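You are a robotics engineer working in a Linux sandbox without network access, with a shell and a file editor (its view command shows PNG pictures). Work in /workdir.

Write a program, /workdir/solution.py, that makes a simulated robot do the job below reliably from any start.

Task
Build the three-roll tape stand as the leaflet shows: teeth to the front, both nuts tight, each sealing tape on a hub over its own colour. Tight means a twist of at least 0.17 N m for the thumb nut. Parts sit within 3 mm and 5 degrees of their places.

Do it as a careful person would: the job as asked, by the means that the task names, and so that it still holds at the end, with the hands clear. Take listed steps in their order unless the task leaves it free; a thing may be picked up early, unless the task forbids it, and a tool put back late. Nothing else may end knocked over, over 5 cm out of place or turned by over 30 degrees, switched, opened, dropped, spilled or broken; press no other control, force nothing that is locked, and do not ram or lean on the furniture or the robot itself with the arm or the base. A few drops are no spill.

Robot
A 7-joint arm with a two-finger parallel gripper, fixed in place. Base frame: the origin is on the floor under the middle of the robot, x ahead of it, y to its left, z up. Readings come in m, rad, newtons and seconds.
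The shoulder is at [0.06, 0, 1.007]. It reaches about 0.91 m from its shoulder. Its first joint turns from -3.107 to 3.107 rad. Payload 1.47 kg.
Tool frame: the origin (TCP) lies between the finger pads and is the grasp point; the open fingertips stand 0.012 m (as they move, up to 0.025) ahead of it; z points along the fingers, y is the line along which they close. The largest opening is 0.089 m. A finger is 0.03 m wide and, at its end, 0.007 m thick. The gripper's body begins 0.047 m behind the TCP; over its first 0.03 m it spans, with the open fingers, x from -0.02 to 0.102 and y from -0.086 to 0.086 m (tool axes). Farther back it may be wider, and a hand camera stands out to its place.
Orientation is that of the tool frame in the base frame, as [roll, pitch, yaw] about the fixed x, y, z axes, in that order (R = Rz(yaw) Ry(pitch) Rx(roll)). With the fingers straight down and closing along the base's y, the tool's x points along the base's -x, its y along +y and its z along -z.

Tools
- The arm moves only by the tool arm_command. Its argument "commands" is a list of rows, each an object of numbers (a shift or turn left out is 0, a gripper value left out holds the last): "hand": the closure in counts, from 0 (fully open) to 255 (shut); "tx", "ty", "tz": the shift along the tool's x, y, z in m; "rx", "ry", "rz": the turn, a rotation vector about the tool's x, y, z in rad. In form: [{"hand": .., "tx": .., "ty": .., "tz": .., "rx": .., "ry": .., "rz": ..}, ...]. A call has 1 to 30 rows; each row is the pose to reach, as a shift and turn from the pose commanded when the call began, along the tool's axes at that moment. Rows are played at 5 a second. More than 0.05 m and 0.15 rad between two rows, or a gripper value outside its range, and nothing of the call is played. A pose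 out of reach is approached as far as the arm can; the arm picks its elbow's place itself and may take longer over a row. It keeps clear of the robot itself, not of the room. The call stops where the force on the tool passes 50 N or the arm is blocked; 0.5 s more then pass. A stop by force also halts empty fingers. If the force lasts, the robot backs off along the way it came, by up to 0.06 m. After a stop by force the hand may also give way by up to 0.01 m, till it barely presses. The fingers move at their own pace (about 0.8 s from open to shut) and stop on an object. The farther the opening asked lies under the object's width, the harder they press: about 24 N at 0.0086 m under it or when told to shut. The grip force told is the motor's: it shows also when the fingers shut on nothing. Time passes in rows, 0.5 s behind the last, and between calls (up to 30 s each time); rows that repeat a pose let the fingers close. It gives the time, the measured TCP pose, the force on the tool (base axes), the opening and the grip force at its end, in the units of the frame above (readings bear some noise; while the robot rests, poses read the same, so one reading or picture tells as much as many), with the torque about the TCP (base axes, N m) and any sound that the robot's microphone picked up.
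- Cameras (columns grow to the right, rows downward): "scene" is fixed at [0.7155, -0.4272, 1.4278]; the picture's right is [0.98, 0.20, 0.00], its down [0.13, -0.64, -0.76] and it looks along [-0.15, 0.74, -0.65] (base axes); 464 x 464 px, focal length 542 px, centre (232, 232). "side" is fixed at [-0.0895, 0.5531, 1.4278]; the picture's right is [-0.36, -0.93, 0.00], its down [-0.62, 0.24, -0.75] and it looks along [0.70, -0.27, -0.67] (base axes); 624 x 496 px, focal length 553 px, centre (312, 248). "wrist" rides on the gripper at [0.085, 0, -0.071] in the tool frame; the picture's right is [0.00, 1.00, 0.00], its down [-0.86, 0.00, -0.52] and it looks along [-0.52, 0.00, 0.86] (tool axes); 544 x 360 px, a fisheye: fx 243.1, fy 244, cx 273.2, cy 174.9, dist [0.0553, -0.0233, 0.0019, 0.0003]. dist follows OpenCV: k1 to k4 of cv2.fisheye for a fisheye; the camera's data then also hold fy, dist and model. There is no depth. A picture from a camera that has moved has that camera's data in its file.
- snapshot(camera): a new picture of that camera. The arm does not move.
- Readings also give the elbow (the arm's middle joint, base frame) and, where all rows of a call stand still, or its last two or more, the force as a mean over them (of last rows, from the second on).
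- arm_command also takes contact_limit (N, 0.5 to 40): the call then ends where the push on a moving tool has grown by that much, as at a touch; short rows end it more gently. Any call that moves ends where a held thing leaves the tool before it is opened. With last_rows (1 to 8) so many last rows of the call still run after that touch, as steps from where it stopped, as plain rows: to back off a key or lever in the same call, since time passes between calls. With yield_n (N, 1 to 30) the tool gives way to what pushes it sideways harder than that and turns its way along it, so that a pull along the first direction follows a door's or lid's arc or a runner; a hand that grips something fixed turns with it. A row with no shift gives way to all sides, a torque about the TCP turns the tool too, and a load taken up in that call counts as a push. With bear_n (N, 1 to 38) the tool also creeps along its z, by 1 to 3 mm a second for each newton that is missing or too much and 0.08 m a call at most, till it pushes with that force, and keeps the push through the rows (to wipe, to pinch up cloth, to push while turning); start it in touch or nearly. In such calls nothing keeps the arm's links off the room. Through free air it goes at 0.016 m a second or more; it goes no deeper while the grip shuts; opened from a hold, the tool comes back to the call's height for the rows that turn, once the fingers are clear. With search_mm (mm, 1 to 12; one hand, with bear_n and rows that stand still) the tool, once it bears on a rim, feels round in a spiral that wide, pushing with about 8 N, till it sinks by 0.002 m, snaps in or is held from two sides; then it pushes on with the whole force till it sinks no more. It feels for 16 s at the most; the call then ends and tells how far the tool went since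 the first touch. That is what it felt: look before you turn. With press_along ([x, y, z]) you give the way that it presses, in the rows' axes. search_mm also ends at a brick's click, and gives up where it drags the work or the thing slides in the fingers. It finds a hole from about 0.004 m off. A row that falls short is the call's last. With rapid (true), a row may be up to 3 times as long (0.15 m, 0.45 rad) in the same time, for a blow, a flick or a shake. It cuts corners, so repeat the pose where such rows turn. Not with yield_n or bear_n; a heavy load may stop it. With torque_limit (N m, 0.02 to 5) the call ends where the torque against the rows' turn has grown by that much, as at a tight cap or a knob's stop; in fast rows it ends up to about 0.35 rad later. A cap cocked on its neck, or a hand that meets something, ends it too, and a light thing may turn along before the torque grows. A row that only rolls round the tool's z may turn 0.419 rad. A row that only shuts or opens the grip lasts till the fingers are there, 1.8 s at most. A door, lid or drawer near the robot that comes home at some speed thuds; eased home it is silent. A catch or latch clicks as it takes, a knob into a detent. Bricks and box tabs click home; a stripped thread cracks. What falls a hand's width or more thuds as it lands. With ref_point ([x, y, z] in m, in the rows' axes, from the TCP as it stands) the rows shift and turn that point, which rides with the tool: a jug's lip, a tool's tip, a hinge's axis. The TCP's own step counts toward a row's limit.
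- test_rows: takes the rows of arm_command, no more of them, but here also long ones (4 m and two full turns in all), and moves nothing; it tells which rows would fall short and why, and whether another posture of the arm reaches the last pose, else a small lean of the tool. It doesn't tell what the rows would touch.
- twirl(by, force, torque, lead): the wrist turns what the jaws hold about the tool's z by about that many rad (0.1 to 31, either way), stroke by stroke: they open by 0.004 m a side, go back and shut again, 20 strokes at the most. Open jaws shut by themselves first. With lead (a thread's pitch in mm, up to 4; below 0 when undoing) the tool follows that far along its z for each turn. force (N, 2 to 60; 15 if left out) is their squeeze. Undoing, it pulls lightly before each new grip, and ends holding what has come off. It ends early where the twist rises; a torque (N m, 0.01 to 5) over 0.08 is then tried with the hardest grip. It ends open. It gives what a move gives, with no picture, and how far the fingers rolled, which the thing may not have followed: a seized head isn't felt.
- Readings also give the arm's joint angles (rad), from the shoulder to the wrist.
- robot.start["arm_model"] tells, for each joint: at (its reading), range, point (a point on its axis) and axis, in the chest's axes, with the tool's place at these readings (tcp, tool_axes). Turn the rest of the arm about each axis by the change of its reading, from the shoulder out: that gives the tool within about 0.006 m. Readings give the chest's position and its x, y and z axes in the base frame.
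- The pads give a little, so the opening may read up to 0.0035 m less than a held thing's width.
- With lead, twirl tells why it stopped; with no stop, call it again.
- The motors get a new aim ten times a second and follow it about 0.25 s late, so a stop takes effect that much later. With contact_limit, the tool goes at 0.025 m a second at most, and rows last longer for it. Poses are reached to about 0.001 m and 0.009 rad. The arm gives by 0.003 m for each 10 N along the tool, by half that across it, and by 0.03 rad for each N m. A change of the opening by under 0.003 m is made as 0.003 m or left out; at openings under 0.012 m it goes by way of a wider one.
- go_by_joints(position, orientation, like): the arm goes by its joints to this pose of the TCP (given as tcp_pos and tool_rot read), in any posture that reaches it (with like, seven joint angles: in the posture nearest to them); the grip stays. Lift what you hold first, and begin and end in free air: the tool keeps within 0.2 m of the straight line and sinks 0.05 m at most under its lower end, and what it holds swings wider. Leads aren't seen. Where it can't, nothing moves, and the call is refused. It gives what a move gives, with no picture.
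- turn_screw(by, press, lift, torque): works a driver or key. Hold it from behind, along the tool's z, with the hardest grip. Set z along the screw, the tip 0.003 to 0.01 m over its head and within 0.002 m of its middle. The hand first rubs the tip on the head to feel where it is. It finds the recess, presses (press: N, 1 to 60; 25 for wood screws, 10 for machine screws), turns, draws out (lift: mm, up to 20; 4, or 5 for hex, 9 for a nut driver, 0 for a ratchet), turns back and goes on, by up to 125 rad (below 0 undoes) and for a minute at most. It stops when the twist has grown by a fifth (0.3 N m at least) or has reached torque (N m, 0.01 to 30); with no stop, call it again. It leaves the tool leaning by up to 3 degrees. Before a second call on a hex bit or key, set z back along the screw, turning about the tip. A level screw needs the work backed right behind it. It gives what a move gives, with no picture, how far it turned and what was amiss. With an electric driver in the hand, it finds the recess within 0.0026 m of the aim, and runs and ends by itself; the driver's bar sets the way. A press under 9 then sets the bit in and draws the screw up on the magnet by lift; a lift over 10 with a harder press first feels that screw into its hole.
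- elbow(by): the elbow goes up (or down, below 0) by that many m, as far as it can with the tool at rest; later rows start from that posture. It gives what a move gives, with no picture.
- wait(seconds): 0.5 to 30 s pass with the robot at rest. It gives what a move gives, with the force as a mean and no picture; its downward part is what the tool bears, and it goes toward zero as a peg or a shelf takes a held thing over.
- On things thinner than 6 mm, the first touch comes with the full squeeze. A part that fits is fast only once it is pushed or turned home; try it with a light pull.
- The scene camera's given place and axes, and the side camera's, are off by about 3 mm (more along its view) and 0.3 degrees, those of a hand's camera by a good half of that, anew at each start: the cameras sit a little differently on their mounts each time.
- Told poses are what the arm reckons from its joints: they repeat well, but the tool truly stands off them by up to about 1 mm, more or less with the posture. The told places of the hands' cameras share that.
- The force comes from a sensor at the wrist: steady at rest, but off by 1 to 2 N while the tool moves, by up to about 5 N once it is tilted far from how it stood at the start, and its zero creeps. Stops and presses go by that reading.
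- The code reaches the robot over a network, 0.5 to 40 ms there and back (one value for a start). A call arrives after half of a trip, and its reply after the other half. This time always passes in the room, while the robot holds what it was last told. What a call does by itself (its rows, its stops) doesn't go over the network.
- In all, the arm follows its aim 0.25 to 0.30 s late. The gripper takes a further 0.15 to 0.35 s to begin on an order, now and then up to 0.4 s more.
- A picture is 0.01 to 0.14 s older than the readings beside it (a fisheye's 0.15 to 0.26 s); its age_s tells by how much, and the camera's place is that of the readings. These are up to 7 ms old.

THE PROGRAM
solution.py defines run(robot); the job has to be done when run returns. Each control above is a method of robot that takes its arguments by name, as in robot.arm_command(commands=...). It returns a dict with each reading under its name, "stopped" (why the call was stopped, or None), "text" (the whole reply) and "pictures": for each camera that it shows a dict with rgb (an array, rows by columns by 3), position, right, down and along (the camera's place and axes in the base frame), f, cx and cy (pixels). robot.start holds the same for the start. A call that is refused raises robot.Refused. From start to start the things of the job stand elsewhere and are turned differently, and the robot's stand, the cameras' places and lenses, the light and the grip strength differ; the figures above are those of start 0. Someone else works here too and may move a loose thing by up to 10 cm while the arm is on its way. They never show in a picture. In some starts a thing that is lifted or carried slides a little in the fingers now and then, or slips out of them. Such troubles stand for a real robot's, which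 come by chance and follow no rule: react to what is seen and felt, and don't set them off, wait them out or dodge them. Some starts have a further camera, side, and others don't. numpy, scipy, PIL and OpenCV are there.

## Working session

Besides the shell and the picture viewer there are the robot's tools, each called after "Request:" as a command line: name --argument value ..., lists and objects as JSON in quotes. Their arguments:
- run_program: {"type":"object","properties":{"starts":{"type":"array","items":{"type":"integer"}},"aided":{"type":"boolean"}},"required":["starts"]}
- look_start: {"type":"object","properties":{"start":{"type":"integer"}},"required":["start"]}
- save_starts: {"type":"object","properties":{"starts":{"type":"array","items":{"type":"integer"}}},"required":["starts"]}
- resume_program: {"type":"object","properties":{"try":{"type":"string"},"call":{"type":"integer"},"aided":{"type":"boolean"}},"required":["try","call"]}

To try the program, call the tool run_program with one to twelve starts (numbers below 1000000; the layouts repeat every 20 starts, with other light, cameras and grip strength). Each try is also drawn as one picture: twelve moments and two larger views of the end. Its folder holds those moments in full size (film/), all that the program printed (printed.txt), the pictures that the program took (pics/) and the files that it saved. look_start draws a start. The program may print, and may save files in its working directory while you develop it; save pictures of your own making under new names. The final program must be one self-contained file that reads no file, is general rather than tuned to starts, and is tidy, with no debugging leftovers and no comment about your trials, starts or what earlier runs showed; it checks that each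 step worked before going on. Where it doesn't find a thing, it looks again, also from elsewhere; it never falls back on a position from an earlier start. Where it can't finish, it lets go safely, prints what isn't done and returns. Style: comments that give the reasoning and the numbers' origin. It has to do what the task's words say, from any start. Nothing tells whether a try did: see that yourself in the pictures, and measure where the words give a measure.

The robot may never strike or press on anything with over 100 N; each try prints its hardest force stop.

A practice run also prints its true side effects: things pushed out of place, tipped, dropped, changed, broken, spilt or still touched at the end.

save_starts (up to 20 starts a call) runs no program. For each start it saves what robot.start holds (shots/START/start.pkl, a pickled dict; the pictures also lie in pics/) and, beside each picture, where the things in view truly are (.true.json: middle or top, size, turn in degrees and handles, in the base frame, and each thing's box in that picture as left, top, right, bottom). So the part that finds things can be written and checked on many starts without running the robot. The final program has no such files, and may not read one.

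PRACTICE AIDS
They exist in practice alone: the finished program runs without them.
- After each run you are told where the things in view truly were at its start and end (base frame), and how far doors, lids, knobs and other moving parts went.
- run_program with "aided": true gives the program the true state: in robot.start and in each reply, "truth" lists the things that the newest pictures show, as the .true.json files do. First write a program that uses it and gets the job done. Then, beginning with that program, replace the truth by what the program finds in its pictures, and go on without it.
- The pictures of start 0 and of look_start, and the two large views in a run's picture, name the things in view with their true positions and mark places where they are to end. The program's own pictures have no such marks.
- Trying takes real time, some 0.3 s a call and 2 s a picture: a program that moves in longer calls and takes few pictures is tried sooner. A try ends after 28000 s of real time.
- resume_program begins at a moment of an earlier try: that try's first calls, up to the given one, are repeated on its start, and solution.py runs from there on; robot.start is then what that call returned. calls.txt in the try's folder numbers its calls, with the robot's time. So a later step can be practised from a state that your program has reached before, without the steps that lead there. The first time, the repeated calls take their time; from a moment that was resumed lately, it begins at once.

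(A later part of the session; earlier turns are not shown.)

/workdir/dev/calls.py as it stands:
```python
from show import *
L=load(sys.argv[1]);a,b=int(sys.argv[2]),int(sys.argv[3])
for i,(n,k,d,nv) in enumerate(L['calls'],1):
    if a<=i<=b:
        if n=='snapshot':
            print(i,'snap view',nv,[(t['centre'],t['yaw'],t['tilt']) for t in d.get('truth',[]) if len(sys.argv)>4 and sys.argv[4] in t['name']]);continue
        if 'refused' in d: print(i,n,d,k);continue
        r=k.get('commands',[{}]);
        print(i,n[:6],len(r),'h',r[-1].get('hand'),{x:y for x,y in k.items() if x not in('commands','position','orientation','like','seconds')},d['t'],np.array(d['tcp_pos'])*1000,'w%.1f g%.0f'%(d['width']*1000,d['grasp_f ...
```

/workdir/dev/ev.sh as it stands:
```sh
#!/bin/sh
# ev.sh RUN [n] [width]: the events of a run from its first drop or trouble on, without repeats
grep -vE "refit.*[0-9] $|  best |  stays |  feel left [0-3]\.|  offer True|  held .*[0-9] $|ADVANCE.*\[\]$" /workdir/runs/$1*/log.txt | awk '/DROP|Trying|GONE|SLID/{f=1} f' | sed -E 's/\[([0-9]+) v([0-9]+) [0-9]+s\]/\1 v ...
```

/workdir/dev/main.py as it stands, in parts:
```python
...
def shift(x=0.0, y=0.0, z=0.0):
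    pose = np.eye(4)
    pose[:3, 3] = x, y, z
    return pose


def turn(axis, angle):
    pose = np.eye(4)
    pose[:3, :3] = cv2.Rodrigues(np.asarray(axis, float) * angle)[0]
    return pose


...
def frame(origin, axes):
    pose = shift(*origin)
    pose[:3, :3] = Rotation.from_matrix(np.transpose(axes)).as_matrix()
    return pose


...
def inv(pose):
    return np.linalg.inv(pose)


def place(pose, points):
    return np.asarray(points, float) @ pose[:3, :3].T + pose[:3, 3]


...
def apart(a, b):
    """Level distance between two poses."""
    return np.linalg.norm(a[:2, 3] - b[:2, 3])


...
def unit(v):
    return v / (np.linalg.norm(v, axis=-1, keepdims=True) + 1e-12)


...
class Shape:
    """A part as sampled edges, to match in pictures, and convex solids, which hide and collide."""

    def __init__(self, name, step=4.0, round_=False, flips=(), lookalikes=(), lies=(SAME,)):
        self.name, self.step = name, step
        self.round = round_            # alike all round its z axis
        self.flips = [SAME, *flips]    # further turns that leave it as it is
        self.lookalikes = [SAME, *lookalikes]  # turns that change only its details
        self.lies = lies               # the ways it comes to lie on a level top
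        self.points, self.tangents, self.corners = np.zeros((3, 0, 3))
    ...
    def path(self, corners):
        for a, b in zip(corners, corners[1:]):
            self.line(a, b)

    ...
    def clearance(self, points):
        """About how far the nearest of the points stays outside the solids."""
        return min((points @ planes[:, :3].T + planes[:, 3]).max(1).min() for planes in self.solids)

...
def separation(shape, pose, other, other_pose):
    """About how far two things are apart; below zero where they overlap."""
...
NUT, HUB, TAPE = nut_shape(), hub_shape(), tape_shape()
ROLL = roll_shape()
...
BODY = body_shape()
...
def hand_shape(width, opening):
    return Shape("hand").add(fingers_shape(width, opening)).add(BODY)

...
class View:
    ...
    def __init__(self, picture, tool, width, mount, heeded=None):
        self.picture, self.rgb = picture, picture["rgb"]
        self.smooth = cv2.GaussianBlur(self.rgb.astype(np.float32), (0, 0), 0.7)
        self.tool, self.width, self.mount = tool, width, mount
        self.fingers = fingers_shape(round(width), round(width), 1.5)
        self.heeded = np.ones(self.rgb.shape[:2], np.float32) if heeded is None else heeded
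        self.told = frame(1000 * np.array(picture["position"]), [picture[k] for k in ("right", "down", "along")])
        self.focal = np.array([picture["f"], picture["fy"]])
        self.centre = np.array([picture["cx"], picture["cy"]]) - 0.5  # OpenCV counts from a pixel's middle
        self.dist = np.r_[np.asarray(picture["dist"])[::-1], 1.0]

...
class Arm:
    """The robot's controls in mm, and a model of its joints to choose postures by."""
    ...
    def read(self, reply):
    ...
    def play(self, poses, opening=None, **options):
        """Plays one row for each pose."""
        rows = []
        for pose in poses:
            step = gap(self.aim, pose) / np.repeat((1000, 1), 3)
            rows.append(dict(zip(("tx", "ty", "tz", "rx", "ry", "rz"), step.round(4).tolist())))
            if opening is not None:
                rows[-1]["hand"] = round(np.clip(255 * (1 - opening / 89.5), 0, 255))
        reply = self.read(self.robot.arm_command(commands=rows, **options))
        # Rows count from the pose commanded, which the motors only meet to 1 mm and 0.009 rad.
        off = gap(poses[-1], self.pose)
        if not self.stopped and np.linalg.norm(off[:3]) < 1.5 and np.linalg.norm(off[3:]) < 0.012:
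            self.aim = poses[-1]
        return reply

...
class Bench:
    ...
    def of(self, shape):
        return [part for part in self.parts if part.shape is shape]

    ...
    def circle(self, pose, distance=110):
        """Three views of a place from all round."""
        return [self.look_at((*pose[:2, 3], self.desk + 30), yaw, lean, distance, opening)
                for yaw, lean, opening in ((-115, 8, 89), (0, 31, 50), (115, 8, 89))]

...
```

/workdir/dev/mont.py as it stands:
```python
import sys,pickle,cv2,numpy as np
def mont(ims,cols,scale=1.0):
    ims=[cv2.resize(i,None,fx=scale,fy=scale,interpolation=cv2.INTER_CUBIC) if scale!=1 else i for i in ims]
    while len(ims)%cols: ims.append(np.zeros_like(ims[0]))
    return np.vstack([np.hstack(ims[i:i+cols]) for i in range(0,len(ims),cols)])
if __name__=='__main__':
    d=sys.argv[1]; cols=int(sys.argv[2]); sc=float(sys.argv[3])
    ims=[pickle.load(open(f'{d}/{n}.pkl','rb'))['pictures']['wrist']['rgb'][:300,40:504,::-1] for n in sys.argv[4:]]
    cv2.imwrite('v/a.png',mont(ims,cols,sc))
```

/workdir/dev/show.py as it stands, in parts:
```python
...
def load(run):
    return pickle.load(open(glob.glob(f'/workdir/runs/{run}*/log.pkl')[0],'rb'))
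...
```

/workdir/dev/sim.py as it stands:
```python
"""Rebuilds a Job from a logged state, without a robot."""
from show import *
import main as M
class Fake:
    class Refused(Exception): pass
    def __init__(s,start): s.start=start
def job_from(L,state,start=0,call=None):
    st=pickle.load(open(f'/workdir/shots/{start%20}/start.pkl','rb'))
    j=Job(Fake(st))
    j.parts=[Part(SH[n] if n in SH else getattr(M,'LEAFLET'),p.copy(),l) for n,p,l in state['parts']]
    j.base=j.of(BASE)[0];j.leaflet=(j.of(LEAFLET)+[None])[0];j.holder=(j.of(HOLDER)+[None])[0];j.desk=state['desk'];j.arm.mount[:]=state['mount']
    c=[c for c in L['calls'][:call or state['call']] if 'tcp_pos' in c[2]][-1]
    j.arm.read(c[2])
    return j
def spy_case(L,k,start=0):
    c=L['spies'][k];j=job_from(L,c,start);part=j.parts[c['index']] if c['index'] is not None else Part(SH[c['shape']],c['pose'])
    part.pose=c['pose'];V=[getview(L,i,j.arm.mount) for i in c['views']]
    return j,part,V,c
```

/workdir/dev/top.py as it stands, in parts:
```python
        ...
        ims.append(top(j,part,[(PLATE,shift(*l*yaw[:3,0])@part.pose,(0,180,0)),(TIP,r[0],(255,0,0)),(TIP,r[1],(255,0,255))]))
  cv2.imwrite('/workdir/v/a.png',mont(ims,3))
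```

```bash
cd /workdir/dev && for s in 53 54 55 56 57 58 59; do echo == $s; sh ev.sh 029_start$s 200 125 | grep -E "DROP|Trying|spy|tape is|RAKE|STOP.*left|REFUSED|SLID|choose (sealing|tape).*cost" | grep -v "on purpose" | sed 's/{.*//' | head -32; done
```

```text
== 53
Trying again: the base is not where it was
107 v19 spy 7 r 160 base [533. 306. 729.] up [0.0, 0.0, 1.0] 0.80 err [ 0. -0. -0.] tilt 0
107 v19 spy 6 r 160 base [533. 306. 729.] up [0.0, 0.0, 1.0] 0.80 err [ 0. -0. -0.] tilt 0
158 v28   held cheek plate [-0.1  1.1 11.9 -0.7 -6.8 -0.6] 0.63 w12.0 err [ 1. -1.  1.] tilt 0 SLID
197 v35   held cheek plate [ 1.  -0.8  2.8 -0.9  3.4  0.1] 0.50 w12.0 err [0. 0. 0.] tilt 1 SLID
REFUSED go_by_joints it found no way there; nothing moved 
REFUSED go_by_joints it found no way there; nothing moved 
REFUSED go_by_joints it found no way there; nothing moved 
309 v52   held tear bar [-0.7 -0.6  2.5 -0.2  2.9 -1.2] 0.61 w20.0 err [ 1.  0. -3.] tilt 0 SLID
Trying again: the thumb nut is not where it was
418 v67 spy 8 r 160 thumb nut [432. 220. 737.] up [-0.0, 0.0, 1.0] 0.70 err [ 0. -1.  0.] tilt 0
521 v81 choose tape on its hub ('cost 0.6 w58 lean 60/-30 room 0.3', [502.0, 268.0, 790.0], [-1.0, 0.0, 0.0])
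Trying again: the fingers met something at the tape on its hub
555 v86 tape is tape on its hub [686.  96. 765.] [0. 0. 1.]
556 v86 choose tape on its hub ('cost 0.6 w58 lean 60/-30 room -0.2', [502.0, 268.0, 790.0], [-1.0, 0.0, 0.0])
Trying again: the fingers met something at the tape on its hub
587 v91 tape is tape on its hub [686.  96. 765.] [0. 0. 1.]
588 v91 choose tape on its hub ('cost 0.9 w58 lean 60/-30 room 3.2', [502.0, 268.0, 790.0], [-1.0, 0.0, 0.0])
613 v94 DROP tape on its hub f 0.41 [609. 169. 871.]
631 v97 spy 9 r 160 sealing tape [598. 162. 751.] up [-0.4, -0.0, 0.92] 0.51 err [ 0. -1. -2.] tilt 23
631 v97 tape is tape on its hub [598. 162. 751.] [-0.4 -0.   0.9]
647 v100 choose tape on its hub ('cost 0.6 w58 lean 37/-30 room 0.9', [502.0, 268.0, 789.0], [-1.0, 0.0, 0.0])
714 v112 choose tape on its hub ('cost 0.0 w58 lean 60/-30 room 2.8', [510.0, 309.0, 789.0], [-1.0, 0.0, 0.0])
   STOP 734 arm_command stopped in row 5: the held thing left the tool; the commanded pose is now the measured one
Trying again: the arm was stopped: stopped in row 5: the held thing left the tool; the commanded pose is now the measured one
758 v117 spy 10 r 160 sealing tape [752. 156. 766.] up [-0.0, -0.0, 1.0] 0.56 err [ 0. -1. -1.] tilt 0
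758 v117 tape is tape on its hub [752. 156. 766.] [-0. -0.  1.]
759 v117 choose tape on its hub ('cost 0.0 w58 lean 60/-30 room 3.2', [510.0, 309.0, 789.0], [-1.0, 0.0, 0.0])
REFUSED go_by_joints it found no way there; nothing moved 
843 v129 choose tape on its hub ('cost 0.3 w58 lean 60/-30 room 1.8', [518.0, 351.0, 790.0], [-1.0, 0.0, 0.0])
REFUSED go_by_joints it found no way there; nothing moved 
869 v132 DROP tape on its hub f 0.45 [573. 182. 871.]
== 54
478 v75 DROP tape on its hub f 0.57 [650. 194. 877.]
496 v78 spy 6 r 160 sealing tape [695. 157. 770.] up [-0.57, 0.0, 0.82] 0.56 err [ 0. -0. -0.] tilt 146
510 v81 spy 7 r 100 sealing tape [695. 157. 769.] up [-0.56, 0.0, 0.83] 0.64 err [-0. -0. -1.] tilt 146
510 v81 tape is sealing tape [695. 157. 769.] [-0.6  0.   0.8]
511 v81 choose sealing tape ('cost 0.3 w58 lean -4/30 room 8.1', [764.0, 83.0, 768.0], [0.0, 0.0, -1.0])
552 v88 tape is sealing tape [764.  83. 768.] [ 0.  0. -1.]
567 v91 spy 8 r 160 roll hub [680. 159. 747.] up [-0.67, 0.0, 0.74] 0.53 err [ 1. -0.  1.] tilt 46
613 v99 choose tape on its hub ('cost 0.3 w58 lean 60/-30 room 2.0', [563.0, 280.0, 789.0], [-1.0, 0.0, 0.0])
686 v111 choose tape on its hub ('cost 0.0 w58 lean 60/-30 room 2.8', [588.0, 245.0, 790.0], [-1.0, 0.0, 0.0])
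707 v114 DROP tape on its hub f 0.13 [799. 159. 873.]
726 v117 spy 9 r 160 sealing tape [789. 166. 762.] up [-0.24, -0.0, 0.97] 0.52 err [ 1. -0. -1.] tilt 14
726 v117 tape is tape on its hub [789. 166. 762.] [-0.2 -0.   1. ]
727 v117 choose tape on its hub ('cost 0.9 w58 lean 49/-30 room 1.8', [587.0, 245.0, 789.0], [-1.0, 0.0, 0.0])
794 v129 choose tape on its hub ('cost 0.0 w58 lean 60/-30 room 3.4', [612.0, 210.0, 789.0], [-1.0, 0.0, 0.0])
857 v141 tape is tape on its hub [563. 280. 789.] [-1.  0.  0.]
== 55
Trying again: the arm was stopped: stopped in row 3: the held thing left the tool; the commanded pose is now the measured one
101 v18 spy 7 r 160 base [522. 330. 729.] up [0.0, 0.0, 1.0] 0.81 err [ 0.  0. -0.] tilt 0
101 v18 spy 6 r 160 base [522. 330. 729.] up [0.0, 0.0, 1.0] 0.81 err [ 0.  0. -0.] tilt 0
   STOP 113 arm_command stopped in row 3: the held thing left the tool; the commanded pose is now the measured one
Trying again: the arm was stopped: stopped in row 3: the held thing left the tool; the commanded pose is now the measured one
129 v22 spy 9 r 160 base [521. 329. 729.] up [0.0, 0.0, 1.0] 0.77 err [ 0.  0. -0.] tilt 0
129 v22 spy 8 r 160 base [521. 329. 729.] up [0.0, 0.0, 1.0] 0.77 err [ 0.  0. -0.] tilt 0
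251 v44   held cheek plate [-0.2 -1.1  4.  -1.5 -0.1 -1.3] 0.63 w12.0 err [ 1. -1. -0.] tilt 0 SLID
   STOP 280 arm_command stopped in row 4: the held thing left the tool; the commanded pose is now the measured one
Trying again: the arm was stopped: stopped in row 4: the held thing left the tool; the commanded pose is now the measured one
297 v51 spy 10 r 160 guide rod [270. 433. 749.] up [-1.0, -0.0, -0.0] 0.57 err [ 1.  0. -1.] tilt 9
356 v61   held tear bar [-0.1  0.4  3.1 -1.4  2.3 -2.7] 0.71 w19.9 err [ 0.  0. -1.] tilt 1 SLID
539 v85 choose tape on its hub ('cost 0.6 w58 lean 60/-30 room 0.6', [515.0, 280.0, 790.0], [-1.0, 0.0, 0.0])
Trying again: the fingers met something at the tape on its hub
571 v90 tape is tape on its hub [673. 138. 766.] [0. 0. 1.]
572 v90 choose tape on its hub ('cost 0.6 w58 lean 60/-30 room 0.5', [515.0, 280.0, 790.0], [-1.0, 0.0, 0.0])
Trying again: the fingers met something at the tape on its hub
603 v95 tape is tape on its hub [673. 138. 766.] [0. 0. 1.]
604 v95 choose tape on its hub ('cost 0.9 w58 lean 60/-30 room 3.6', [515.0, 280.0, 790.0], [-1.0, 0.0, 0.0])
636 v100 choose tape on its hub ('cost 0.6 w58 lean 60/-30 room 0.6', [515.0, 280.0, 790.0], [-1.0, 0.0, 0.0])
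678 v105 tape is tape on its hub [672. 138. 766.] [0. 0. 1.]
679 v105 choose tape on its hub ('cost 0.6 w58 lean 60/-30 room 1.0', [515.0, 280.0, 790.0], [-1.0, 0.0, 0.0])
721 v110 choose tape on its hub ('cost 0.6 w58 lean 60/-30 room -0.5', [515.0, 280.0, 790.0], [-1.0, 0.0, 0.0])
742 v113 DROP tape on its hub f 0.04 [667. 144. 865.]
760 v116 spy 11 r 160 sealing tape [666. 144. 765.] up [-0.0, 0.0, 1.0] 0.56 err [ 0. -0. -2.] tilt 0
774 v119 spy 12 r 100 sealing tape [666. 144. 765.] up [-0.0, 0.0, 1.0] 0.55 err [-0. -0. -2.] tilt 0
774 v119 tape is tape on its hub [666. 144. 765.] [-0.  0.  1.]
775 v119 choose tape on its hub ('cost 0.9 w58 lean 60/-30 room 0.4', [514.0, 280.0, 789.0], [-1.0, 0.0, 0.0])
848 v131 choose tape on its hub ('cost 0.0 w58 lean 60/-30 room 2.2', [499.0, 320.0, 789.0], [-1.0, 0.0, 0.0])
872 v134 DROP tape on its hub f 0.58 [601. 268. 875.]
890 v137 spy 13 r 160 sealing tape [688. 330. 748.] up [-0.26, -0.0, 0.97] 0.45 err [ 0.  0. -1.] tilt 165
904 v140 spy 14 r 100 sealing tape [688. 330. 748.] up [-0.26, -0.0, 0.97] 0.42 err [-0. -0. -1.] tilt 165
== 56
Trying again: the thumb nut is not where it was
376 v63 spy 6 r 160 thumb nut [472. 163. 736.] up [-0.0, -0.0, 1.0] 0.69 err [ 0.  1. -1.] tilt 0
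482 v77 choose tape on its hub ('cost 0.6 w58 lean 60/-30 room 1.1', [412.0, 371.0, 789.0], [-1.0, 0.0, 0.0])
REFUSED go_by_joints it found no way there; nothing moved 
509 v80 DROP tape on its hub f 0.47 [529. 218. 873.]
527 v83 spy 7 r 160 sealing tape [512. 215. 740.] up [-0.0, 0.0, 1.0] 0.57 err [-0.  1. -2.] tilt 0
527 v83 tape is tape on its hub [512. 215. 740.] [-0.  0.  1.]
528 v83 choose tape on its hub ('cost 0.9 w58 lean 60/-30 room 0.9', [411.0, 372.0, 789.0], [-1.0, 0.0, 0.0])
598 v95 choose tape on its hub ('cost 0.0 w58 lean 60/-30 room 3.5', [446.0, 344.0, 790.0], [-1.0, 0.0, 0.0])
REFUSED go_by_joints it found no way there; nothing moved 
635 v98 DROP tape on its hub f 0.72 [516. 290. 876.]
653 v101 spy 8 r 160 sealing tape [510. 278. 782.] up [-1.0, 0.0, -0.0] 0.73 err [ 0.  1. -1.] tilt 90
653 v101 tape is tape on its hub [510. 278. 782.] [-1.  0. -0.]
654 v101 RAKE tape on its hub False [510. 278. 782.] [0. 0. 0.]
654 v101 RAKE tape on its hub False [510. 278. 782.] [0. 0. 0.]
Trying again: the tape on its hub can't be taken where it lies
669 v104 tape is tape on its hub [510. 278. 782.] [-1. -0.  0.]
670 v104 choose tape on its hub ('cost 0.7 w58 lean -26/60 room 1.4', [689.0, 156.0, 766.0], [0.0, 0.0, 1.0])
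Trying again: a pose is out of reach
671 v104 choose tape on its hub ('cost 0.7 w58 lean -26/60 room 1.4', [689.0, 156.0, 766.0], [0.0, 0.0, 1.0])
Trying again: a pose is out of reach
672 v104 choose tape on its hub ('cost 0.7 w58 lean -26/60 room 1.4', [628.0, 89.0, 766.0], [0.0, 0.0, 1.0])
673 v104 choose tape on its hub ('cost 0.7 w58 lean -38/45 room 2.4', [689.0, 156.0, 766.0], [0.0, 0.0, 1.0])
674 v104 choose tape on its hub ('cost 0.7 w58 lean 57/-30 room -0.6', [628.0, 89.0, 766.0], [0.0, 0.0, 1.0])
719 v111 tape is tape on its hub [628.  89. 766.] [0. 0. 1.]
720 v111 choose tape on its hub ('cost 0.6 w58 lean 60/-30 room 1.0', [444.0, 345.0, 790.0], [-1.0, 0.0, 0.0])
REFUSED go_by_joints it found no way there; nothing moved 
795 v123 choose tape on its hub ('cost 0.0 w58 lean 60/-30 room 1.8', [479.0, 318.0, 789.0], [-1.0, 0.0, 0.0])
== 57
Trying again: the fingers met something at the tape on its hub
502 v77 tape is tape on its hub [704.  99. 765.] [0. 0. 1.]
503 v77 choose tape on its hub ('cost 0.6 w58 lean 60/-30 room 1.6', [504.0, 339.0, 789.0], [-1.0, 0.0, 0.0])
Trying again: the fingers met something at the tape on its hub
544 v82 tape is tape on its hub [704.  99. 765.] [0. 0. 1.]
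545 v82 choose tape on its hub ('cost 0.6 w58 lean 60/-30 room 1.6', [504.0, 339.0, 789.0], [-1.0, 0.0, 0.0])
587 v87 choose tape on its hub ('cost 0.9 w58 lean 60/-30 room 2.1', [504.0, 339.0, 789.0], [-1.0, 0.0, 0.0])
609 v90 DROP tape on its hub f 0.55 [594. 230. 875.]
627 v93 spy 6 r 160 sealing tape [710. 272. 740.] up [-0.0, 0.0, 1.0] 0.74 err [ 1.  1. -2.] tilt 0
641 v96 spy 7 r 100 sealing tape [709. 272. 741.] up [-0.0, -0.0, 1.0] 0.76 err [-0.  1. -1.] tilt 0
641 v96 tape is sealing tape [709. 272. 741.] [-0. -0.  1.]
642 v96 choose sealing tape ('cost 0.7 w58 lean -15/-15 room 2.4', [704.0, 99.0, 766.0], [0.0, 0.0, 1.0])
== 58
480 v75   held tape on its hub [-1.9  0.1  1.8 -0.1 84.7  0.2] 0.76 w57.2 err [-0.  0. -3.] tilt 0 SLID
REFUSED go_by_joints it found no way there; nothing moved 
537 v84 choose tape on its hub ('cost 0.0 w58 lean 60/-30 room 2.2', [491.0, -174.0, 789.0], [-1.0, 0.0, 0.0])
609 v96 choose tape on its hub ('cost 0.0 w58 lean 60/-30 room 2.0', [528.0, -154.0, 789.0], [-1.0, 0.0, 0.0])
674 v108 tape is tape on its hub [ 453. -193.  788.] [-1.  0.  0.]
== 59
168 v30   held cheek plate [ 0.1  0.8  3.3 -0.5  7.9  0.7] 0.66 w11.9 err [-0.  1. -0.] tilt 0 SLID
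200 v35   held cheek plate [-0.3  0.1 15.3  3.2 -7.4  1.4] 0.55 w11.9 err [-0. -0. -0.] tilt 1 SLID
461 v72 choose tape on its hub ('cost 0.6 w58 lean 60/-30 room 0.5', [564.0, 384.0, 788.0], [-1.0, 0.0, 0.0])
482 v75 DROP tape on its hub f 0.40 [674. 250. 871.]
500 v78 spy 6 r 160 sealing tape [656. 244. 760.] up [-0.19, 0.0, 0.98] 0.49 err [ 0.  0. -2.] tilt 13
500 v78 tape is tape on its hub [656. 244. 760.] [-0.2  0.   1. ]
501 v78 choose tape on its hub ('cost 0.3 w58 lean 4/15 room 10.0', [746.0, 161.0, 766.0], [0.0, 0.0, 1.0])
541 v85 tape is tape on its hub [746. 161. 766.] [0. 0. 1.]
542 v85 choose tape on its hub ('cost 0.3 w58 lean 60/-30 room 1.9', [564.0, 384.0, 788.0], [-1.0, 0.0, 0.0])
   STOP 555 arm_command stopped in row 5: the held thing left the tool; the commanded pose is now the measured one
Trying again: the arm was stopped: stopped in row 5: the held thing left the tool; the commanded pose is now the measured one
572 v90 spy 7 r 160 sealing tape [743. 159. 766.] up [-0.0, 0.0, 1.0] 0.56 err [-0. -0. -1.] tilt 0
572 v90 tape is tape on its hub [743. 159. 766.] [-0.  0.  1.]
573 v90 choose tape on its hub ('cost 0.6 w58 lean 60/-30 room 2.5', [564.0, 384.0, 788.0], [-1.0, 0.0, 0.0])
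642 v102 choose tape on its hub ('cost 0.0 w58 lean 60/-30 room 2.4', [582.0, 345.0, 789.0], [-1.0, 0.0, 0.0])
666 v105 DROP tape on its hub f 0.79 [634. 315. 875.]
685 v108 spy 8 r 160 sealing tape [667. 487. 756.] up [-1.0, 0.0, 0.0] 0.61 err [ 0.  1. -2.] tilt 90
699 v111 spy 9 r 100 sealing tape [667. 486. 757.] up [-1.0, -0.0, 0.0] 0.69 err [-0.  0. -1.] tilt 90
699 v111 tape is tape on its hub [667. 486. 757.] [-1.  0. -0.]
700 v111 RAKE tape on its hub False [667. 486. 757.] [0. 0. 0.]
700 v111 RAKE tape on its hub False [667. 486. 757.] [0. 0. 0.]
Trying again: the tape on its hub can't be taken where it lies
715 v114 tape is tape on its hub [667. 486. 757.] [-1.  0. -0.]
Trying again: the tape on its hub can't be taken where it lies
```

```bash
cd /workdir/dev && cat > nat.py <<'EOF'
from show import *
import glob
for f in sorted(glob.glob('/workdir/runs/*/log.pkl')):
    txt=open(f.replace('.pkl','.txt')).read() if os.path.exists(f.replace('.pkl','.txt')) else ''
    if 'held thing left' not in txt: continue
    C=[c for c in pickle.load(open(f,'rb'))['calls'] if 'tcp_pos' in c[2]]
    for i,c in enumerate(C):
        if 'held thing left' in (c[2]['stopped'] or ''):
            k=max(n for n in range(i) if C[n][0]=='arm_command' and C[n][1]['commands'][-1].get('hand')==255)
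            P=np.array([x[2]['tcp_pos'] for x in C[k:i+1]])*1000
            print(f.split('/')[3],c[0][:6],'w%.0f'%(C[k][2]['width']*1000),'calls',i-k,'dt %.1f'%(c[2]['t']-C[k][2]['t']),'path %.0f'%np.linalg.norm(np.diff(P,axis=0),axis=1).sum(),'dxy %.0f dz %.0f'%(np.linalg.norm(P[-1,:2]-P[0,:2]),P[-1,2]-P[0,2]))
EOF
python nat.py
```

```text
015_start13 arm_co w57 calls 2 dt 2.7 path 85 dxy 1 dz 85
015_start8 go_by_ w8 calls 5 dt 9.4 path 295 dxy 189 dz 84
016_start2 go_by_ w8 calls 5 dt 10.1 path 291 dxy 185 dz 87
016_start4 arm_co w57 calls 2 dt 3.0 path 92 dxy 1 dz 92
016_start4 arm_co w54 calls 2 dt 2.9 path 90 dxy 0 dz 90
016_start7 arm_co w12 calls 2 dt 3.0 path 110 dxy 1 dz 110
016_start7 arm_co w56 calls 2 dt 2.9 path 97 dxy 2 dz 97
020_start24 arm_co w12 calls 2 dt 3.1 path 89 dxy 2 dz 89
020_start28 go_by_ w8 calls 6 dt 10.7 path 290 dxy 181 dz 89
020_start28 arm_co w20 calls 2 dt 2.9 path 66 dxy 0 dz 66
020_start28 arm_co w20 calls 2 dt 2.6 path 66 dxy 0 dz 66
021_start21 arm_co w8 calls 2 dt 2.7 path 104 dxy 1 dz 104
021_start24 arm_co w29 calls 2 dt 4.7 path 91 dxy 91 dz 12
021_start24 arm_co w58 calls 2 dt 3.1 path 99 dxy 1 dz 99
021_start24 arm_co w58 calls 2 dt 3.0 path 100 dxy 0 dz 100
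021_start28 go_by_ w8 calls 6 dt 10.3 path 308 dxy 194 dz 89
021_start28 go_by_ w24 calls 5 dt 8.5 path 75 dxy 11 dz 70
022_start28 go_by_ w12 calls 5 dt 6.8 path 143 dxy 28 dz 95
022_start29 go_by_ w23 calls 5 dt 7.1 path 168 dxy 53 dz 116
022_start30 arm_co w8 calls 2 dt 2.7 path 105 dxy 1 dz 105
023_start40 arm_co w12 calls 2 dt 2.9 path 115 dxy 1 dz 115
023_start40 arm_co w12 calls 2 dt 2.9 path 113 dxy 1 dz 113
023_start45 arm_co w29 calls 4 dt 5.0 path 65 dxy 1 dz 64
029_start51 go_by_ w30 calls 5 dt 6.9 path 116 dxy 6 dz 106
029_start53 arm_co w58 calls 2 dt 3.1 path 101 dxy 1 dz 101
029_start55 arm_co w29 calls 4 dt 5.4 path 66 dxy 13 dz 54
029_start55 arm_co w29 calls 4 dt 6.0 path 66 dxy 0 dz 65
029_start55 arm_co w8 calls 1 dt 1.4 path 16 dxy 0 dz 16
029_start59 arm_co w58 calls 2 dt 2.8 path 98 dxy 1 dz 98
```

```bash
cd /workdir/dev && python calls.py 029_start52 443 461 | cut -c1-170; python calls.py 029_start57 470 484 | cut -c1-170; grep -h "choose tape on its hub" ../runs/02[12]*/log.txt | cut -d"'" -f2 | sort | uniq -c | sort -k3 | awk '{print $3,$8}' | tr '\n' ';'; grep -c "met something at the tape" ../runs/02[012]*/log.txt | tr '\n' ' '
```

```text
443 arm_co 1 h 141 {} 894.7 [619.   29.3 807.9] w39.3 g0 [0.0, -0.1, 0.4]   {}
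444 arm_co 3 h None {} 895.9 [618.9  29.  827.9] w39.3 g0 [-0.2, -0.1, 0.2]   {}
445 arm_co 3 h None {} 897.0 [619.   29.  857.9] w39.3 g0 [-0.1, -0.2, 0.4]   {}
446 wait 1 h None {} 898.0 [619.1  28.9 857.7] w39.3 g0 [-0.1, -0.2, 0.4]   {}
447 snap view 72 []
448 wait 1 h None {} 899.2 [619.1  28.9 857.8] w39.3 g0 [0.0, -0.2, 0.4]   {}
449 arm_co 2 h None {} 901.0 [619.   29.4 873.7] w39.3 g0 [-0.1, -0.1, 0.4]   {}
450 go_by_ 1 h None {} 902.3 [614.5  27.6 877.7] w39.3 g0 [0.0, -0.3, 0.3] [0.2, 0.3, 0.0, 2.0, -0.6, 0.8, 1.8]  {}
451 go_by_ 1 h None {} 903.6 [611.2  24.9 880. ] w39.3 g0 [0.2, -0.5, 0.4] [0.0, 0.2, 0.0, 2.3, -0.7, 0.3, 1.3]  {}
452 go_by_ 1 h None {} 905.0 [607.1  24.2 880.1] w39.3 g0 [-0.1, 0.4, 0.3] [-0.2, 0.2, 0.0, 2.4, -1.0, -0.3, 0.9]  {}
453 go_by_ 1 h None {} 906.5 [603.1  21.5 870.3] w39.3 g0 [0.2, -0.1, 0.5] [-0.3, 0.5, -0.0, 2.4, -1.0, -0.9, 0.3]  {}
454 arm_co 3 h 56 {} 907.6 [603.9  22.7 841.2] w69.3 g0 [0.2, -0.3, 0.3]   {}
455 wait 1 h None {} 908.7 [603.8  22.6 841.5] w69.3 g0 [0.1, -0.3, 0.4]   {}
456 snap view 73 []
457 arm_co 3 h None {} 909.9 [604.   22.  803.3] w69.3 g0 [0.2, -0.3, 0.6]   {}
458 wait 1 h None {} 910.9 [604.   21.9 803.6] w69.3 g0 [0.1, -0.2, 0.4]   {}
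459 snap view 74 []
460 arm_co 11 h None {'contact_limit': 6} 913.4 [603.9  21.8 785.5] w69.3 g0 [-0.2, -0.3, 1.7]  stopped in row 9: the force on the tool changed by {}
461 arm_co 5 h None {'contact_limit': 6} 914.6 [603.7  21.5 785.3] w69.3 g0 [-0.4, -0.5, 1.6]  stopped in row 3: the force on the tool changed by {}
470 go_by_ 1 h None {} 948.3 [691.4 111.2 869.9] w39.2 g0 [2.0, 1.3, -2.1] [0.5, 1.1, 0.1, 1.1, 1.8, -1.1, -1.1]  {}
471 arm_co 3 h 56 {} 949.5 [691.5 110.7 841.8] w69.2 g0 [1.9, 1.2, -2.1]   {}
472 wait 1 h None {} 950.5 [691.4 110.7 842. ] w69.2 g0 [2.0, 1.2, -2.0]   {}
473 snap view 73 []
474 arm_co 3 h None {} 951.8 [691.4 110.6 804. ] w69.2 g0 [2.0, 1.2, -2.2]   {}
475 wait 1 h None {} 952.8 [691.4 110.5 804.2] w69.2 g0 [1.9, 1.2, -2.0]   {}
476 snap view 74 []
477 arm_co 11 h None {'contact_limit': 6} 955.6 [694.4 110.  786.6] w69.2 g0 [1.9, 1.2, -1.9]   {}
478 arm_co 5 h None {'contact_limit': 6} 956.6 [696.  110.8 786.4] w69.2 g0 [1.9, 1.2, -2.0]  stopped in row 2: the arm was blocked (forearm on  {}
479 wait 1 h None {} 957.6 [695.7 111.3 786.5] w69.2 g0 [1.9, 1.3, -1.8]   {}
480 arm_co 5 h None {} 959.2 [695.1 110.4 870. ] w69.2 g0 [2.1, 1.2, -2.0]   {}
481 go_by_ 1 h None {} 960.9 [696.  108.9 887.4] w69.2 g0 [2.1, 0.7, -0.9] [0.5, 0.8, 0.1, 1.7, 1.3, -0.9, -0.2]  {}
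482 go_by_ 1 h None {} 962.5 [697.  107.9 899.9] w69.2 g0 [1.5, 0.4, 0.2] [0.3, 0.6, 0.1, 2.1, 0.7, -0.9, 0.5]  {}
483 go_by_ 1 h None {} 963.9 [698.  105.8 910.7] w69.2 g0 [1.3, -0.1, 1.2] [0.1, 0.6, 0.1, 2.2, 0.1, -0.8, 1.0]  {}
484 go_by_ 1 h None {} 967.5 [699.  105.6 909.3] w69.2 g0 [0.5, -0.4, 1.8] [0.2, 0.4, -0.0, 2.0, 2.6, 0.3, -1.4]  {}
0.0 1.3;0.0 1.6;0.0 1.7;0.0 2.0;0.0 2.1;0.0 2.2;0.0 2.4;0.0 2.5;0.0 2.6;0.0 2.8;0.0 2.9;0.0 3.0;0.0 3.1;0.0 3.2;0.0 3.3;0.0 4.0;0.3 2.0;0.3 2.1;0.6 0.5;0.6 0.6;0.6 1.2;0.6 1.4;0.6 1.9;0.6 2.0;0.6 2.1;0.6 2.5;0.6 3.0;0.6 3.2;0.6 3.8;0.6 3.9;0.9 2.6;0.9 3.3;0.9 4.1;../runs/020_start23/log.txt:0 ../runs/020_start24/log.txt:0 ../runs/020_start28/log.txt:0 ../runs/020_start33/log.txt:0 ../runs/021_start21/log.txt:0 ../runs/021_start22/log.txt:0 ../runs/021_start24/log.txt:0 ../runs/021_start25/log.txt:0 ../runs/021_start28/log.txt:0 ../runs/021_start33/log.txt:2 ../runs/022_start22/log.txt:0 ../runs/022_start26/log.txt:0 ../runs/022_start27/log.txt:0 ../runs/022_start28/log.txt:0 ../runs/022_start29/log.txt:0 ../runs/022_start30/log.txt:0 ../runs/022_start32/log.txt:2 ../runs/022_start34/log.txt:0 
```

```bash
cd /workdir/dev && python - <<'EOF'
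from show import *
import glob,collections
for f in sorted(glob.glob('/workdir/runs/02[0-9]*/log.pkl')):
    C=pickle.load(open(f,'rb'))['calls']
    for i,c in enumerate(C):
        s=c[2].get('stopped') or ''
        if 'blocked' in s or 'short' in s or 'passed' in s: print(f.split('/')[3],i+1,c[0][:6],s[:130],np.round(c[2]['joint angles'],1).tolist(),np.array(c[2]['elbow'])*1000,np.array(c[2]['tcp_pos'])*1000)
EOF
python - <<'EOF'
import sys;sys.path.insert(0,'/workdir/dev')
from show import *
L=load('029_start52');print(L['calls'][459][2]['stopped'],L['calls'][460][2]['stopped'],L['calls'][460][2]['wrist_torque'],L['calls'][457][2]['wrist_torque'])
EOF
```

```text
021_start28 1406 go_by_ the arm was blocked (arm near the robot's body); the commanded pose is now the measured one [-0.3, -1.0, -0.0, 2.8, 0.1, 1.0, -0.9] [-136.9   67.9 1218.9] [345.2 -86.8 997.9]
021_start28 1425 go_by_ the arm was blocked (arm near the robot's body); the commanded pose is now the measured one [-0.3, -1.0, -0.0, 2.8, 0.1, 1.0, -0.9] [-137.    69.  1219.1] [345.4 -86.7 997.7]
029_start57 478 arm_co stopped in row 2: the arm was blocked (forearm on something outside); the commanded pose is now the measured one [0.5, 1.3, 0.1, 1.0, 1.8, -1.1, -1.0] [ 314.1  151.9 1040. ] [696.  110.8 786.4]
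029_start57 562 arm_co stopped in row 5: the arm was blocked (forearm on something outside); the commanded pose is now the measured one [0.5, 1.3, 0.0, 1.0, 1.8, -1.1, -1.0] [ 313.2  154.2 1037.9] [697.2 112.7 786.8]
stopped in row 9: the force on the tool changed by as much as was asked; the commanded pose now lies on the row's line, as far along as the tool got stopped in row 3: the force on the tool changed by as much as was asked; the commanded pose now lies on the row's line, as far along as the tool got [-0.07, 0.18, 0.05] [-0.01, 0.08, 0.03]
```

```bash
cd /workdir/dev && cat > t19.py <<'EOF'
from sim import *
import glob,re
for f in sorted(glob.glob('/workdir/runs/02[129]*/log.pkl')):
    run=f.split('/')[3];L=load(run);C=L['calls'];txt=open(f.replace('pkl','txt')).read().splitlines()
    if not L.get('states'): continue
    for n,l in enumerate(txt):
        if 'choose tape on its hub (' in l and 'lean 60/-30' in l:
            k=int(l[1:].split()[0]);st=[s for s in L['states'] if s['call']<=k][-1]
            idx=[i for i in range(k,min(k+30,len(C))) if C[i][1].get('contact_limit')==6]
            if not idx: continue
            bad=any('met something' in x for x in txt[n:n+9])
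            j=job_from(L,st,int(run.split('start')[1]),idx[-1]+1);T=j.arm.pose;H=j.holder.pose
            me=min(j.of(ROLL)+j.of(TAPE),key=lambda p:apart(p.pose,T));loc=inv(H)@T
            hand=hand_shape(58,70);near=sorted((separation(hand,T,p.shape,p.pose),p.shape.name) for p in j.parts if p is not me and apart(p.pose,me.pose)>3)[:2]
            if bad or near[0][0]<5: print(run[:3],run[-2:],'BAD' if bad else '   ',l.split("'")[1][:8],'rail %.0f'%place(inv(H),me.pose[:3,3])[1],'dir %.0f'%np.degrees(np.arctan2(loc[1,2],loc[0,2])),'z %.1f'%loc[2,3],[(round(a,1),b[:9]) for a,b in near],np.round(j.arm.joints,1).tolist() if bad else '')
EOF
python t19.py | sort -k3,3 -k8,8n | cut -c1-170 | head -70
```

```text
029 56     cost 0.9 rail 14 dir -176 z 25.3 [(np.float64(2.5), 'roll hub'), (np.float64(13.3), 'roll hold')] 
022 32     cost 0.0 rail -90 dir -85 z 41.0 [(np.float64(3.0), 'roll hold'), (np.float64(58.2), 'thumb nut')] 
029 50     cost 0.0 rail -90 dir -81 z 40.6 [(np.float64(1.8), 'roll hold'), (np.float64(55.3), 'tape on i')] 
029 58     cost 0.0 rail -90 dir -81 z 41.1 [(np.float64(2.0), 'roll hold'), (np.float64(43.0), 'cheek pla')] 
022 26     cost 0.0 rail -88 dir -77 z 41.1 [(np.float64(2.6), 'roll hold'), (np.float64(54.0), 'base')] 
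029 56     cost 0.0 rail -87 dir -77 z 40.3 [(np.float64(1.9), 'roll hold'), (np.float64(40.7), 'leaflet')] 
029 59     cost 0.6 rail -0 dir -8 z 46.8 [(np.float64(0.3), 'roll hold'), (np.float64(9.0), 'roll hub')] 
021 22     cost 0.6 rail 0 dir -7 z 46.6 [(np.float64(0.8), 'roll hold'), (np.float64(8.7), 'roll hub')] 
022 30     cost 0.6 rail 1 dir -6 z 46.8 [(np.float64(0.8), 'roll hold'), (np.float64(2.6), 'thumb nut')] 
029 50     cost 0.6 rail -0 dir -6 z 46.4 [(np.float64(0.9), 'roll hold'), (np.float64(0.9), 'thumb nut')] 
021 24     cost 0.6 rail 1 dir -3 z 46.0 [(np.float64(2.1), 'roll hold'), (np.float64(8.2), 'roll hub')] 
029 59     cost 0.6 rail -5 dir -3 z 46.8 [(np.float64(2.5), 'roll hold'), (np.float64(6.0), 'sealing t')] 
021 25     cost 0.6 rail -0 dir -1 z 46.2 [(np.float64(2.0), 'roll hold'), (np.float64(7.3), 'roll hub')] 
022 27     cost 0.6 rail -0 dir -0 z 46.9 [(np.float64(2.7), 'roll hold'), (np.float64(8.3), 'roll hub')] 
022 29     cost 0.6 rail -0 dir 0 z 46.0 [(np.float64(3.1), 'roll hold'), (np.float64(8.0), 'roll hub')] 
029 59     cost 0.3 rail -0 dir -0 z 44.0 [(np.float64(1.5), 'roll hold'), (np.float64(6.7), 'roll hub')] 
022 34     cost 0.6 rail 1 dir 1 z 45.8 [(np.float64(2.5), 'roll hold'), (np.float64(8.5), 'roll hub')] 
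029 54     cost 0.3 rail -2 dir 1 z 44.3 [(np.float64(2.6), 'roll hold'), (np.float64(8.1), 'roll hub')] 
029 54     cost 0.6 rail -0 dir 1 z 46.8 [(np.float64(3.2), 'roll hold'), (np.float64(9.1), 'roll hub')] 
021 21     cost 0.6 rail 1 dir 4 z 46.6 [(np.float64(2.6), 'roll hold'), (np.float64(8.7), 'roll hub')] 
029 57     cost 0.6 rail -0 dir 4 z 47.1 [(np.float64(3.5), 'roll hold'), (np.float64(8.9), 'roll hub')] 
029 57     cost 0.6 rail -2 dir 4 z 47.1 [(np.float64(2.9), 'roll hold'), (np.float64(8.7), 'thumb nut')] 
029 58     cost 0.6 rail 0 dir 10 z 46.8 [(np.float64(0.2), 'roll hold'), (np.float64(9.1), 'roll hub')] 
029 55     cost 0.6 rail 0 dir 11 z 46.5 [(np.float64(-0.6), 'thumb nut'), (np.float64(-0.1), 'roll hold')] 
029 55     cost 0.9 rail 0 dir 11 z 49.4 [(np.float64(2.0), 'thumb nut'), (np.float64(2.3), 'roll hold')] 
029 53     cost 0.9 rail -66 dir 35 z 39.5 [(np.float64(1.2), 'roll hold'), (np.float64(2.7), 'tear bar')] 
029 56     cost 0.6 rail 1 dir 73 z 47.7 [(np.float64(0.7), 'roll hold'), (np.float64(1.7), 'sealing t')] 
022 26     cost 0.6 rail 0 dir 74 z 47.9 [(np.float64(1.6), 'sealing t'), (np.float64(2.2), 'roll hold')] 
022 27     cost 0.6 rail -90 dir 75 z 47.1 [(np.float64(1.6), 'roll hold'), (np.float64(89.0), 'base')] 
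029 56     cost 0.6 rail 0 dir 75 z 49.1 [(np.float64(2.5), 'roll hold'), (np.float64(3.6), 'sealing t')] 
022 34     cost 0.0 rail -90 dir 76 z 40.0 [(np.float64(1.1), 'roll hold'), (np.float64(50.1), 'base')] 
022 30     cost 0.0 rail -90 dir 77 z 41.3 [(np.float64(1.6), 'roll hold'), (np.float64(45.7), 'roll hub')] 
021 21     cost 0.3 rail -89 dir 78 z 43.6 [(np.float64(1.8), 'roll hold'), (np.float64(93.2), 'base')] 
021 33     cost 0.3 rail -88 dir 78 z 44.2 [(np.float64(2.7), 'roll hold'), (np.float64(96.2), 'base')] 
021 33     cost 0.9 rail -0 dir 78 z 51.2 [(np.float64(3.4), 'roll hold'), (np.float64(4.8), 'sealing t')] 
029 53     cost 0.3 rail -88 dir 78 z 44.1 [(np.float64(2.3), 'roll hold'), (np.float64(90.1), 'thumb nut')] 
029 53     cost 0.9 rail 0 dir 78 z 51.7 [(np.float64(3.4), 'roll hold'), (np.float64(5.6), 'sealing t')] 
029 57     cost 0.0 rail -91 dir 79 z 43.3 [(np.float64(1.4), 'roll hold'), (np.float64(44.4), 'tape on i')] 
029 57     cost 0.0 rail 89 dir 79 z 41.4 [(np.float64(1.2), 'roll hold'), (np.float64(22.9), 'sealing t')] 
022 32     cost 0.0 rail 91 dir 80 z 41.3 [(np.float64(2.6), 'roll hold'), (np.float64(22.3), 'sealing t')] 
029 52     cost 0.0 rail -90 dir 80 z 40.9 [(np.float64(1.3), 'roll hold'), (np.float64(83.8), 'thumb nut')] 
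029 52     cost 0.0 rail 90 dir 81 z 39.8 [(np.float64(1.3), 'roll hold'), (np.float64(21.1), 'sealing t')] 
021 22     cost 0.0 rail 89 dir 83 z 40.0 [(np.float64(1.6), 'roll hold'), (np.float64(19.7), 'sealing t')] 
029 59     cost 0.0 rail 90 dir 83 z 39.6 [(np.float64(1.6), 'roll hold'), (np.float64(19.7), 'sealing t')] 
029 53     cost 0.0 rail 90 dir 84 z 40.5 [(np.float64(2.6), 'roll hold'), (np.float64(20.1), 'sealing t')] 
022 30     cost 0.0 rail 91 dir 85 z 41.1 [(np.float64(2.5), 'roll hold'), (np.float64(20.2), 'sealing t')] 
029 50     cost 0.0 rail 90 dir 85 z 40.9 [(np.float64(3.0), 'roll hold'), (np.float64(19.4), 'sealing t')] 
029 55     cost 0.0 rail -87 dir 86 z 40.3 [(np.float64(2.4), 'roll hold'), (np.float64(76.2), 'base')] 
029 55     cost 0.0 rail 90 dir 86 z 40.4 [(np.float64(2.2), 'roll hold'), (np.float64(18.8), 'sealing t')] 
021 24     cost 0.0 rail -89 dir 87 z 39.9 [(np.float64(1.8), 'roll hold'), (np.float64(40.1), 'thumb nut')] 
021 24     cost 0.0 rail 89 dir 87 z 41.3 [(np.float64(2.7), 'roll hold'), (np.float64(18.9), 'sealing t')] 
029 55     cost 0.9 rail -2 dir 87 z 50.7 [(np.float64(1.8), 'roll hold'), (np.float64(4.4), 'sealing t')] 
021 25     cost 0.0 rail -91 dir 88 z 40.6 [(np.float64(2.4), 'roll hold'), (np.float64(59.2), 'tape on i')] 
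021 25     cost 0.0 rail 90 dir 88 z 39.9 [(np.float64(1.9), 'roll hold'), (np.float64(17.1), 'sealing t')] 
029 56     cost 0.0 rail 89 dir 88 z 42.7 [(np.float64(3.9), 'roll hold'), (np.float64(19.4), 'sealing t')] 
021 24     cost 0.0 rail 90 dir 89 z 39.5 [(np.float64(1.4), 'roll hold'), (np.float64(17.3), 'sealing t')] 
022 26     cost 0.0 rail 90 dir 89 z 43.0 [(np.float64(4.6), 'roll hold'), (np.float64(21.1), 'sealing t')] 
022 27     cost 0.0 rail 91 dir 90 z 40.9 [(np.float64(2.8), 'roll hold'), (np.float64(17.6), 'sealing t')] 
029 52     cost 0.0 rail 91 dir 90 z 40.2 [(np.float64(2.1), 'roll hold'), (np.float64(18.5), 'sealing t')] 
022 34     cost 0.0 rail 90 dir 91 z 40.9 [(np.float64(2.5), 'roll hold'), (np.float64(17.9), 'sealing t')] 
029 54     cost 0.0 rail -91 dir 91 z 41.4 [(np.float64(3.4), 'roll hold'), (np.float64(67.1), 'thumb nut')] 
029 54     cost 0.0 rail 90 dir 91 z 41.1 [(np.float64(2.9), 'roll hold'), (np.float64(18.1), 'sealing t')] 
021 24     cost 0.0 rail 90 dir 92 z 39.8 [(np.float64(1.9), 'roll hold'), (np.float64(16.5), 'sealing t')] 
021 21     cost 0.0 rail 90 dir 93 z 41.5 [(np.float64(3.4), 'roll hold'), (np.float64(20.1), 'sealing t')] 
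021 33     cost 0.0 rail 90 dir 93 z 40.9 [(np.float64(2.3), 'roll hold'), (np.float64(18.3), 'sealing t')] 
029 51     cost 0.0 rail -91 dir 93 z 40.3 [(np.float64(1.8), 'roll hold'), (np.float64(52.2), 'thumb nut')] 
029 51     cost 0.0 rail 88 dir 93 z 41.1 [(np.float64(3.2), 'roll hold'), (np.float64(18.5), 'sealing t')] 
029 53     cost 0.0 rail 90 dir 93 z 41.0 [(np.float64(2.3), 'roll hold'), (np.float64(18.3), 'sealing t')] 
021 22     cost 0.0 rail -90 dir 98 z 40.7 [(np.float64(2.0), 'roll hold'), (np.float64(48.7), 'cheek pla')] 
029 58     cost 0.0 rail 90 dir 100 z 40.5 [(np.float64(2.0), 'roll hold'), (np.float64(21.0), 'sealing t')] 
```

```bash
cd /workdir/dev && python t19.py | grep BAD | sed 's/np.float64//g' | cut -c1-170; python - <<'EOF'
from sim import *
L=load('029_start57');st=[s for s in L['states'] if s['call']<=478][-1];j=job_from(L,st,57,478)
a=j.arm;print(a.pivots.round())
pose=np.eye(4)
for angle,pivot,axis in zip(a.joints-a.at,a.pivots,a.axes):
    P=place(pose,pivot);print(P.round(),[(round(p.shape.clearance(place(inv(p.pose),[P]))),p.shape.name) for p in j.parts if p.shape.clearance(place(inv(p.pose),[P]))<110])
    pose=pose@shift(*pivot)@turn(axis,angle)@shift(*-pivot)
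print(place(inv(a.pose),P))
EOF
```

```text
021 33 BAD cost 0.6 rail 0 dir 77 z 55.0 [((4.7), 'roll hold'), ((7.5), 'sealing t')] [-0.1, 0.8, -0.0, 2.1, -0.7, -0.9, 0.2]
021 33 BAD cost 0.9 rail -0 dir 93 z 54.9 [((5.8), 'roll hold'), ((7.3), 'sealing t')] [0.3, 0.7, -0.4, 2.0, 2.0, 0.9, -2.5]
022 32 BAD cost 0.6 rail 0 dir 80 z 55.1 [((4.9), 'roll hold'), ((8.5), 'sealing t')] [-0.3, 0.8, -0.0, 2.3, -0.9, -1.0, 0.1]
022 32 BAD cost 0.9 rail -0 dir 80 z 54.4 [((5.5), 'roll hold'), ((8.4), 'sealing t')] [-0.3, 0.8, -0.0, 2.3, -0.9, -1.0, 0.1]
029 51 BAD cost 0.6 rail -0 dir 78 z 53.7 [((4.8), 'roll hold'), ((7.3), 'sealing t')] [-1.2, 0.9, -0.0, 2.0, -1.1, -0.9, 0.3]
029 52 BAD cost 0.6 rail -1 dir 80 z 55.5 [((5.1), 'roll hold'), ((8.6), 'sealing t')] [-0.3, 0.8, -0.0, 2.3, -0.9, -1.0, 0.1]
029 52 BAD cost 0.9 rail -1 dir 80 z 54.9 [((4.9), 'roll hold'), ((8.3), 'sealing t')] [-0.3, 0.8, -0.0, 2.3, -0.9, -1.0, 0.1]
029 53 BAD cost 0.6 rail 0 dir 78 z 53.9 [((4.4), 'roll hold'), ((7.4), 'sealing t')] [-0.1, 0.8, -0.0, 2.1, -0.8, -0.9, 0.2]
029 53 BAD cost 0.6 rail 0 dir 78 z 53.0 [((3.8), 'roll hold'), ((6.3), 'sealing t')] [-0.1, 0.8, -0.0, 2.1, -0.8, -0.9, 0.2]
029 55 BAD cost 0.6 rail 1 dir 87 z 55.1 [((5.4), 'roll hold'), ((7.2), 'sealing t')] [-0.0, 0.8, -0.0, 2.1, -0.6, -0.9, 0.1]
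029 55 BAD cost 0.6 rail 0 dir 87 z 54.7 [((5.7), 'roll hold'), ((7.1), 'sealing t')] [0.0, 0.8, -0.0, 2.2, -0.6, -0.9, 0.1]
029 55 BAD cost 0.9 rail -0 dir 87 z 54.6 [((5.3), 'roll hold'), ((7.4), 'sealing t')] [-0.0, 0.8, -0.0, 2.1, -0.6, -0.9, 0.1]
029 55 BAD cost 0.6 rail 0 dir 101 z 51.3 [((3.3), 'roll hold'), ((5.5), 'sealing t')] [-0.2, 0.9, 0.0, 1.9, -1.1, -0.9, 0.3]
029 55 BAD cost 0.6 rail -0 dir 101 z 51.0 [((3.6), 'roll hold'), ((5.3), 'sealing t')] [-0.2, 0.9, 0.0, 1.9, -1.1, -0.9, 0.3]
029 55 BAD cost 0.6 rail -1 dir 86 z 55.6 [((5.9), 'roll hold'), ((7.9), 'sealing t')] [-0.0, 0.8, -0.0, 2.1, -0.6, -0.9, 0.1]
[[  60.    0. 1007.]
 [  60.    0. 1007.]
 [  96.  212. 1206.]
 [ 139.  189. 1223.]
 [ 403.  -40. 1260.]
 [ 403.  -40. 1260.]
 [ 452.  -98. 1164.]]
[  60.    0. 1007.] []
[  60.    0. 1007.] []
[ 303.  141. 1090.] []
[ 314.  152. 1040.] []
[572. 321. 872.] [(79, 'cheek plate'), (72, 'cheek plate'), (72, 'cheek plate'), (72, 'cheek plate'), (109, 'guide rod'), (92, 'tear bar')]
[572. 321. 872.] [(79, 'cheek plate'), (72, 'cheek plate'), (72, 'cheek plate'), (72, 'cheek plate'), (109, 'guide rod'), (92, 'tear bar')]
[603. 202. 860.] [(52, 'base'), (94, 'cheek plate'), (61, 'cheek plate'), (71, 'guide rod'), (60, 'tear bar'), (91, 'roll hub'), (107, 'roll hub'), (51, 'thumb nut')]
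[  -0.43   -0.19 -150.01]
```

```bash
cd /workdir/dev && python - <<'EOF'
from sim import *
ims=[]
for s in range(20):
    st=pickle.load(open(f'/workdir/shots/{s}/start.pkl','rb'));a=Arm(Fake(st))
    for n,p in st['pictures'].items():
        if n=='wrist': continue
        C=frame(1000*np.array(p['position']),[p[k] for k in('right','down','along')])
        def pr(P):
            l=place(inv(C),P);return np.array([p['cx'],p['cy']])+p['f']*l[:,:2]/l[:,2:]
        u=pr(place(a.pose,[(0,0,-100)]))[0];h,w=p['rgb'].shape[:2];d=place(inv(a.pose),C[:3,3])
        if 30<u[0]<w-30 and 30<u[1]<h-30:
            sc=400/(p['f']*330/np.linalg.norm(d));im=cv2.resize(p['rgb'][:,:,::-1],None,fx=sc,fy=sc,interpolation=cv2.INTER_CUBIC).copy()
            for q in pr(place(a.pose,BODY.corners))*sc: cv2.circle(im,tuple(q.astype(int)),1,(0,255,0),-1)
            cv2.circle(im,tuple((pr(place(a.pose,[(-52,0,-85)]))[0]*sc).astype(int)),3,(0,0,255),-1)
            im=cv2.getRectSubPix(im,(400,400),tuple(u*sc));cv2.putText(im,f'{s} {n} {unit(d).round(1)}',(4,16),0,.5,(0,255,255),1);ims.append((-abs(unit(d)[1])+unit(d)[0]*.5,im))
ims=[i for _,i in sorted(ims,key=lambda t:t[0])[:8]]
cv2.imwrite('/workdir/v/a.png',mont(ims,4))
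EOF
```

```text
(no output)
```

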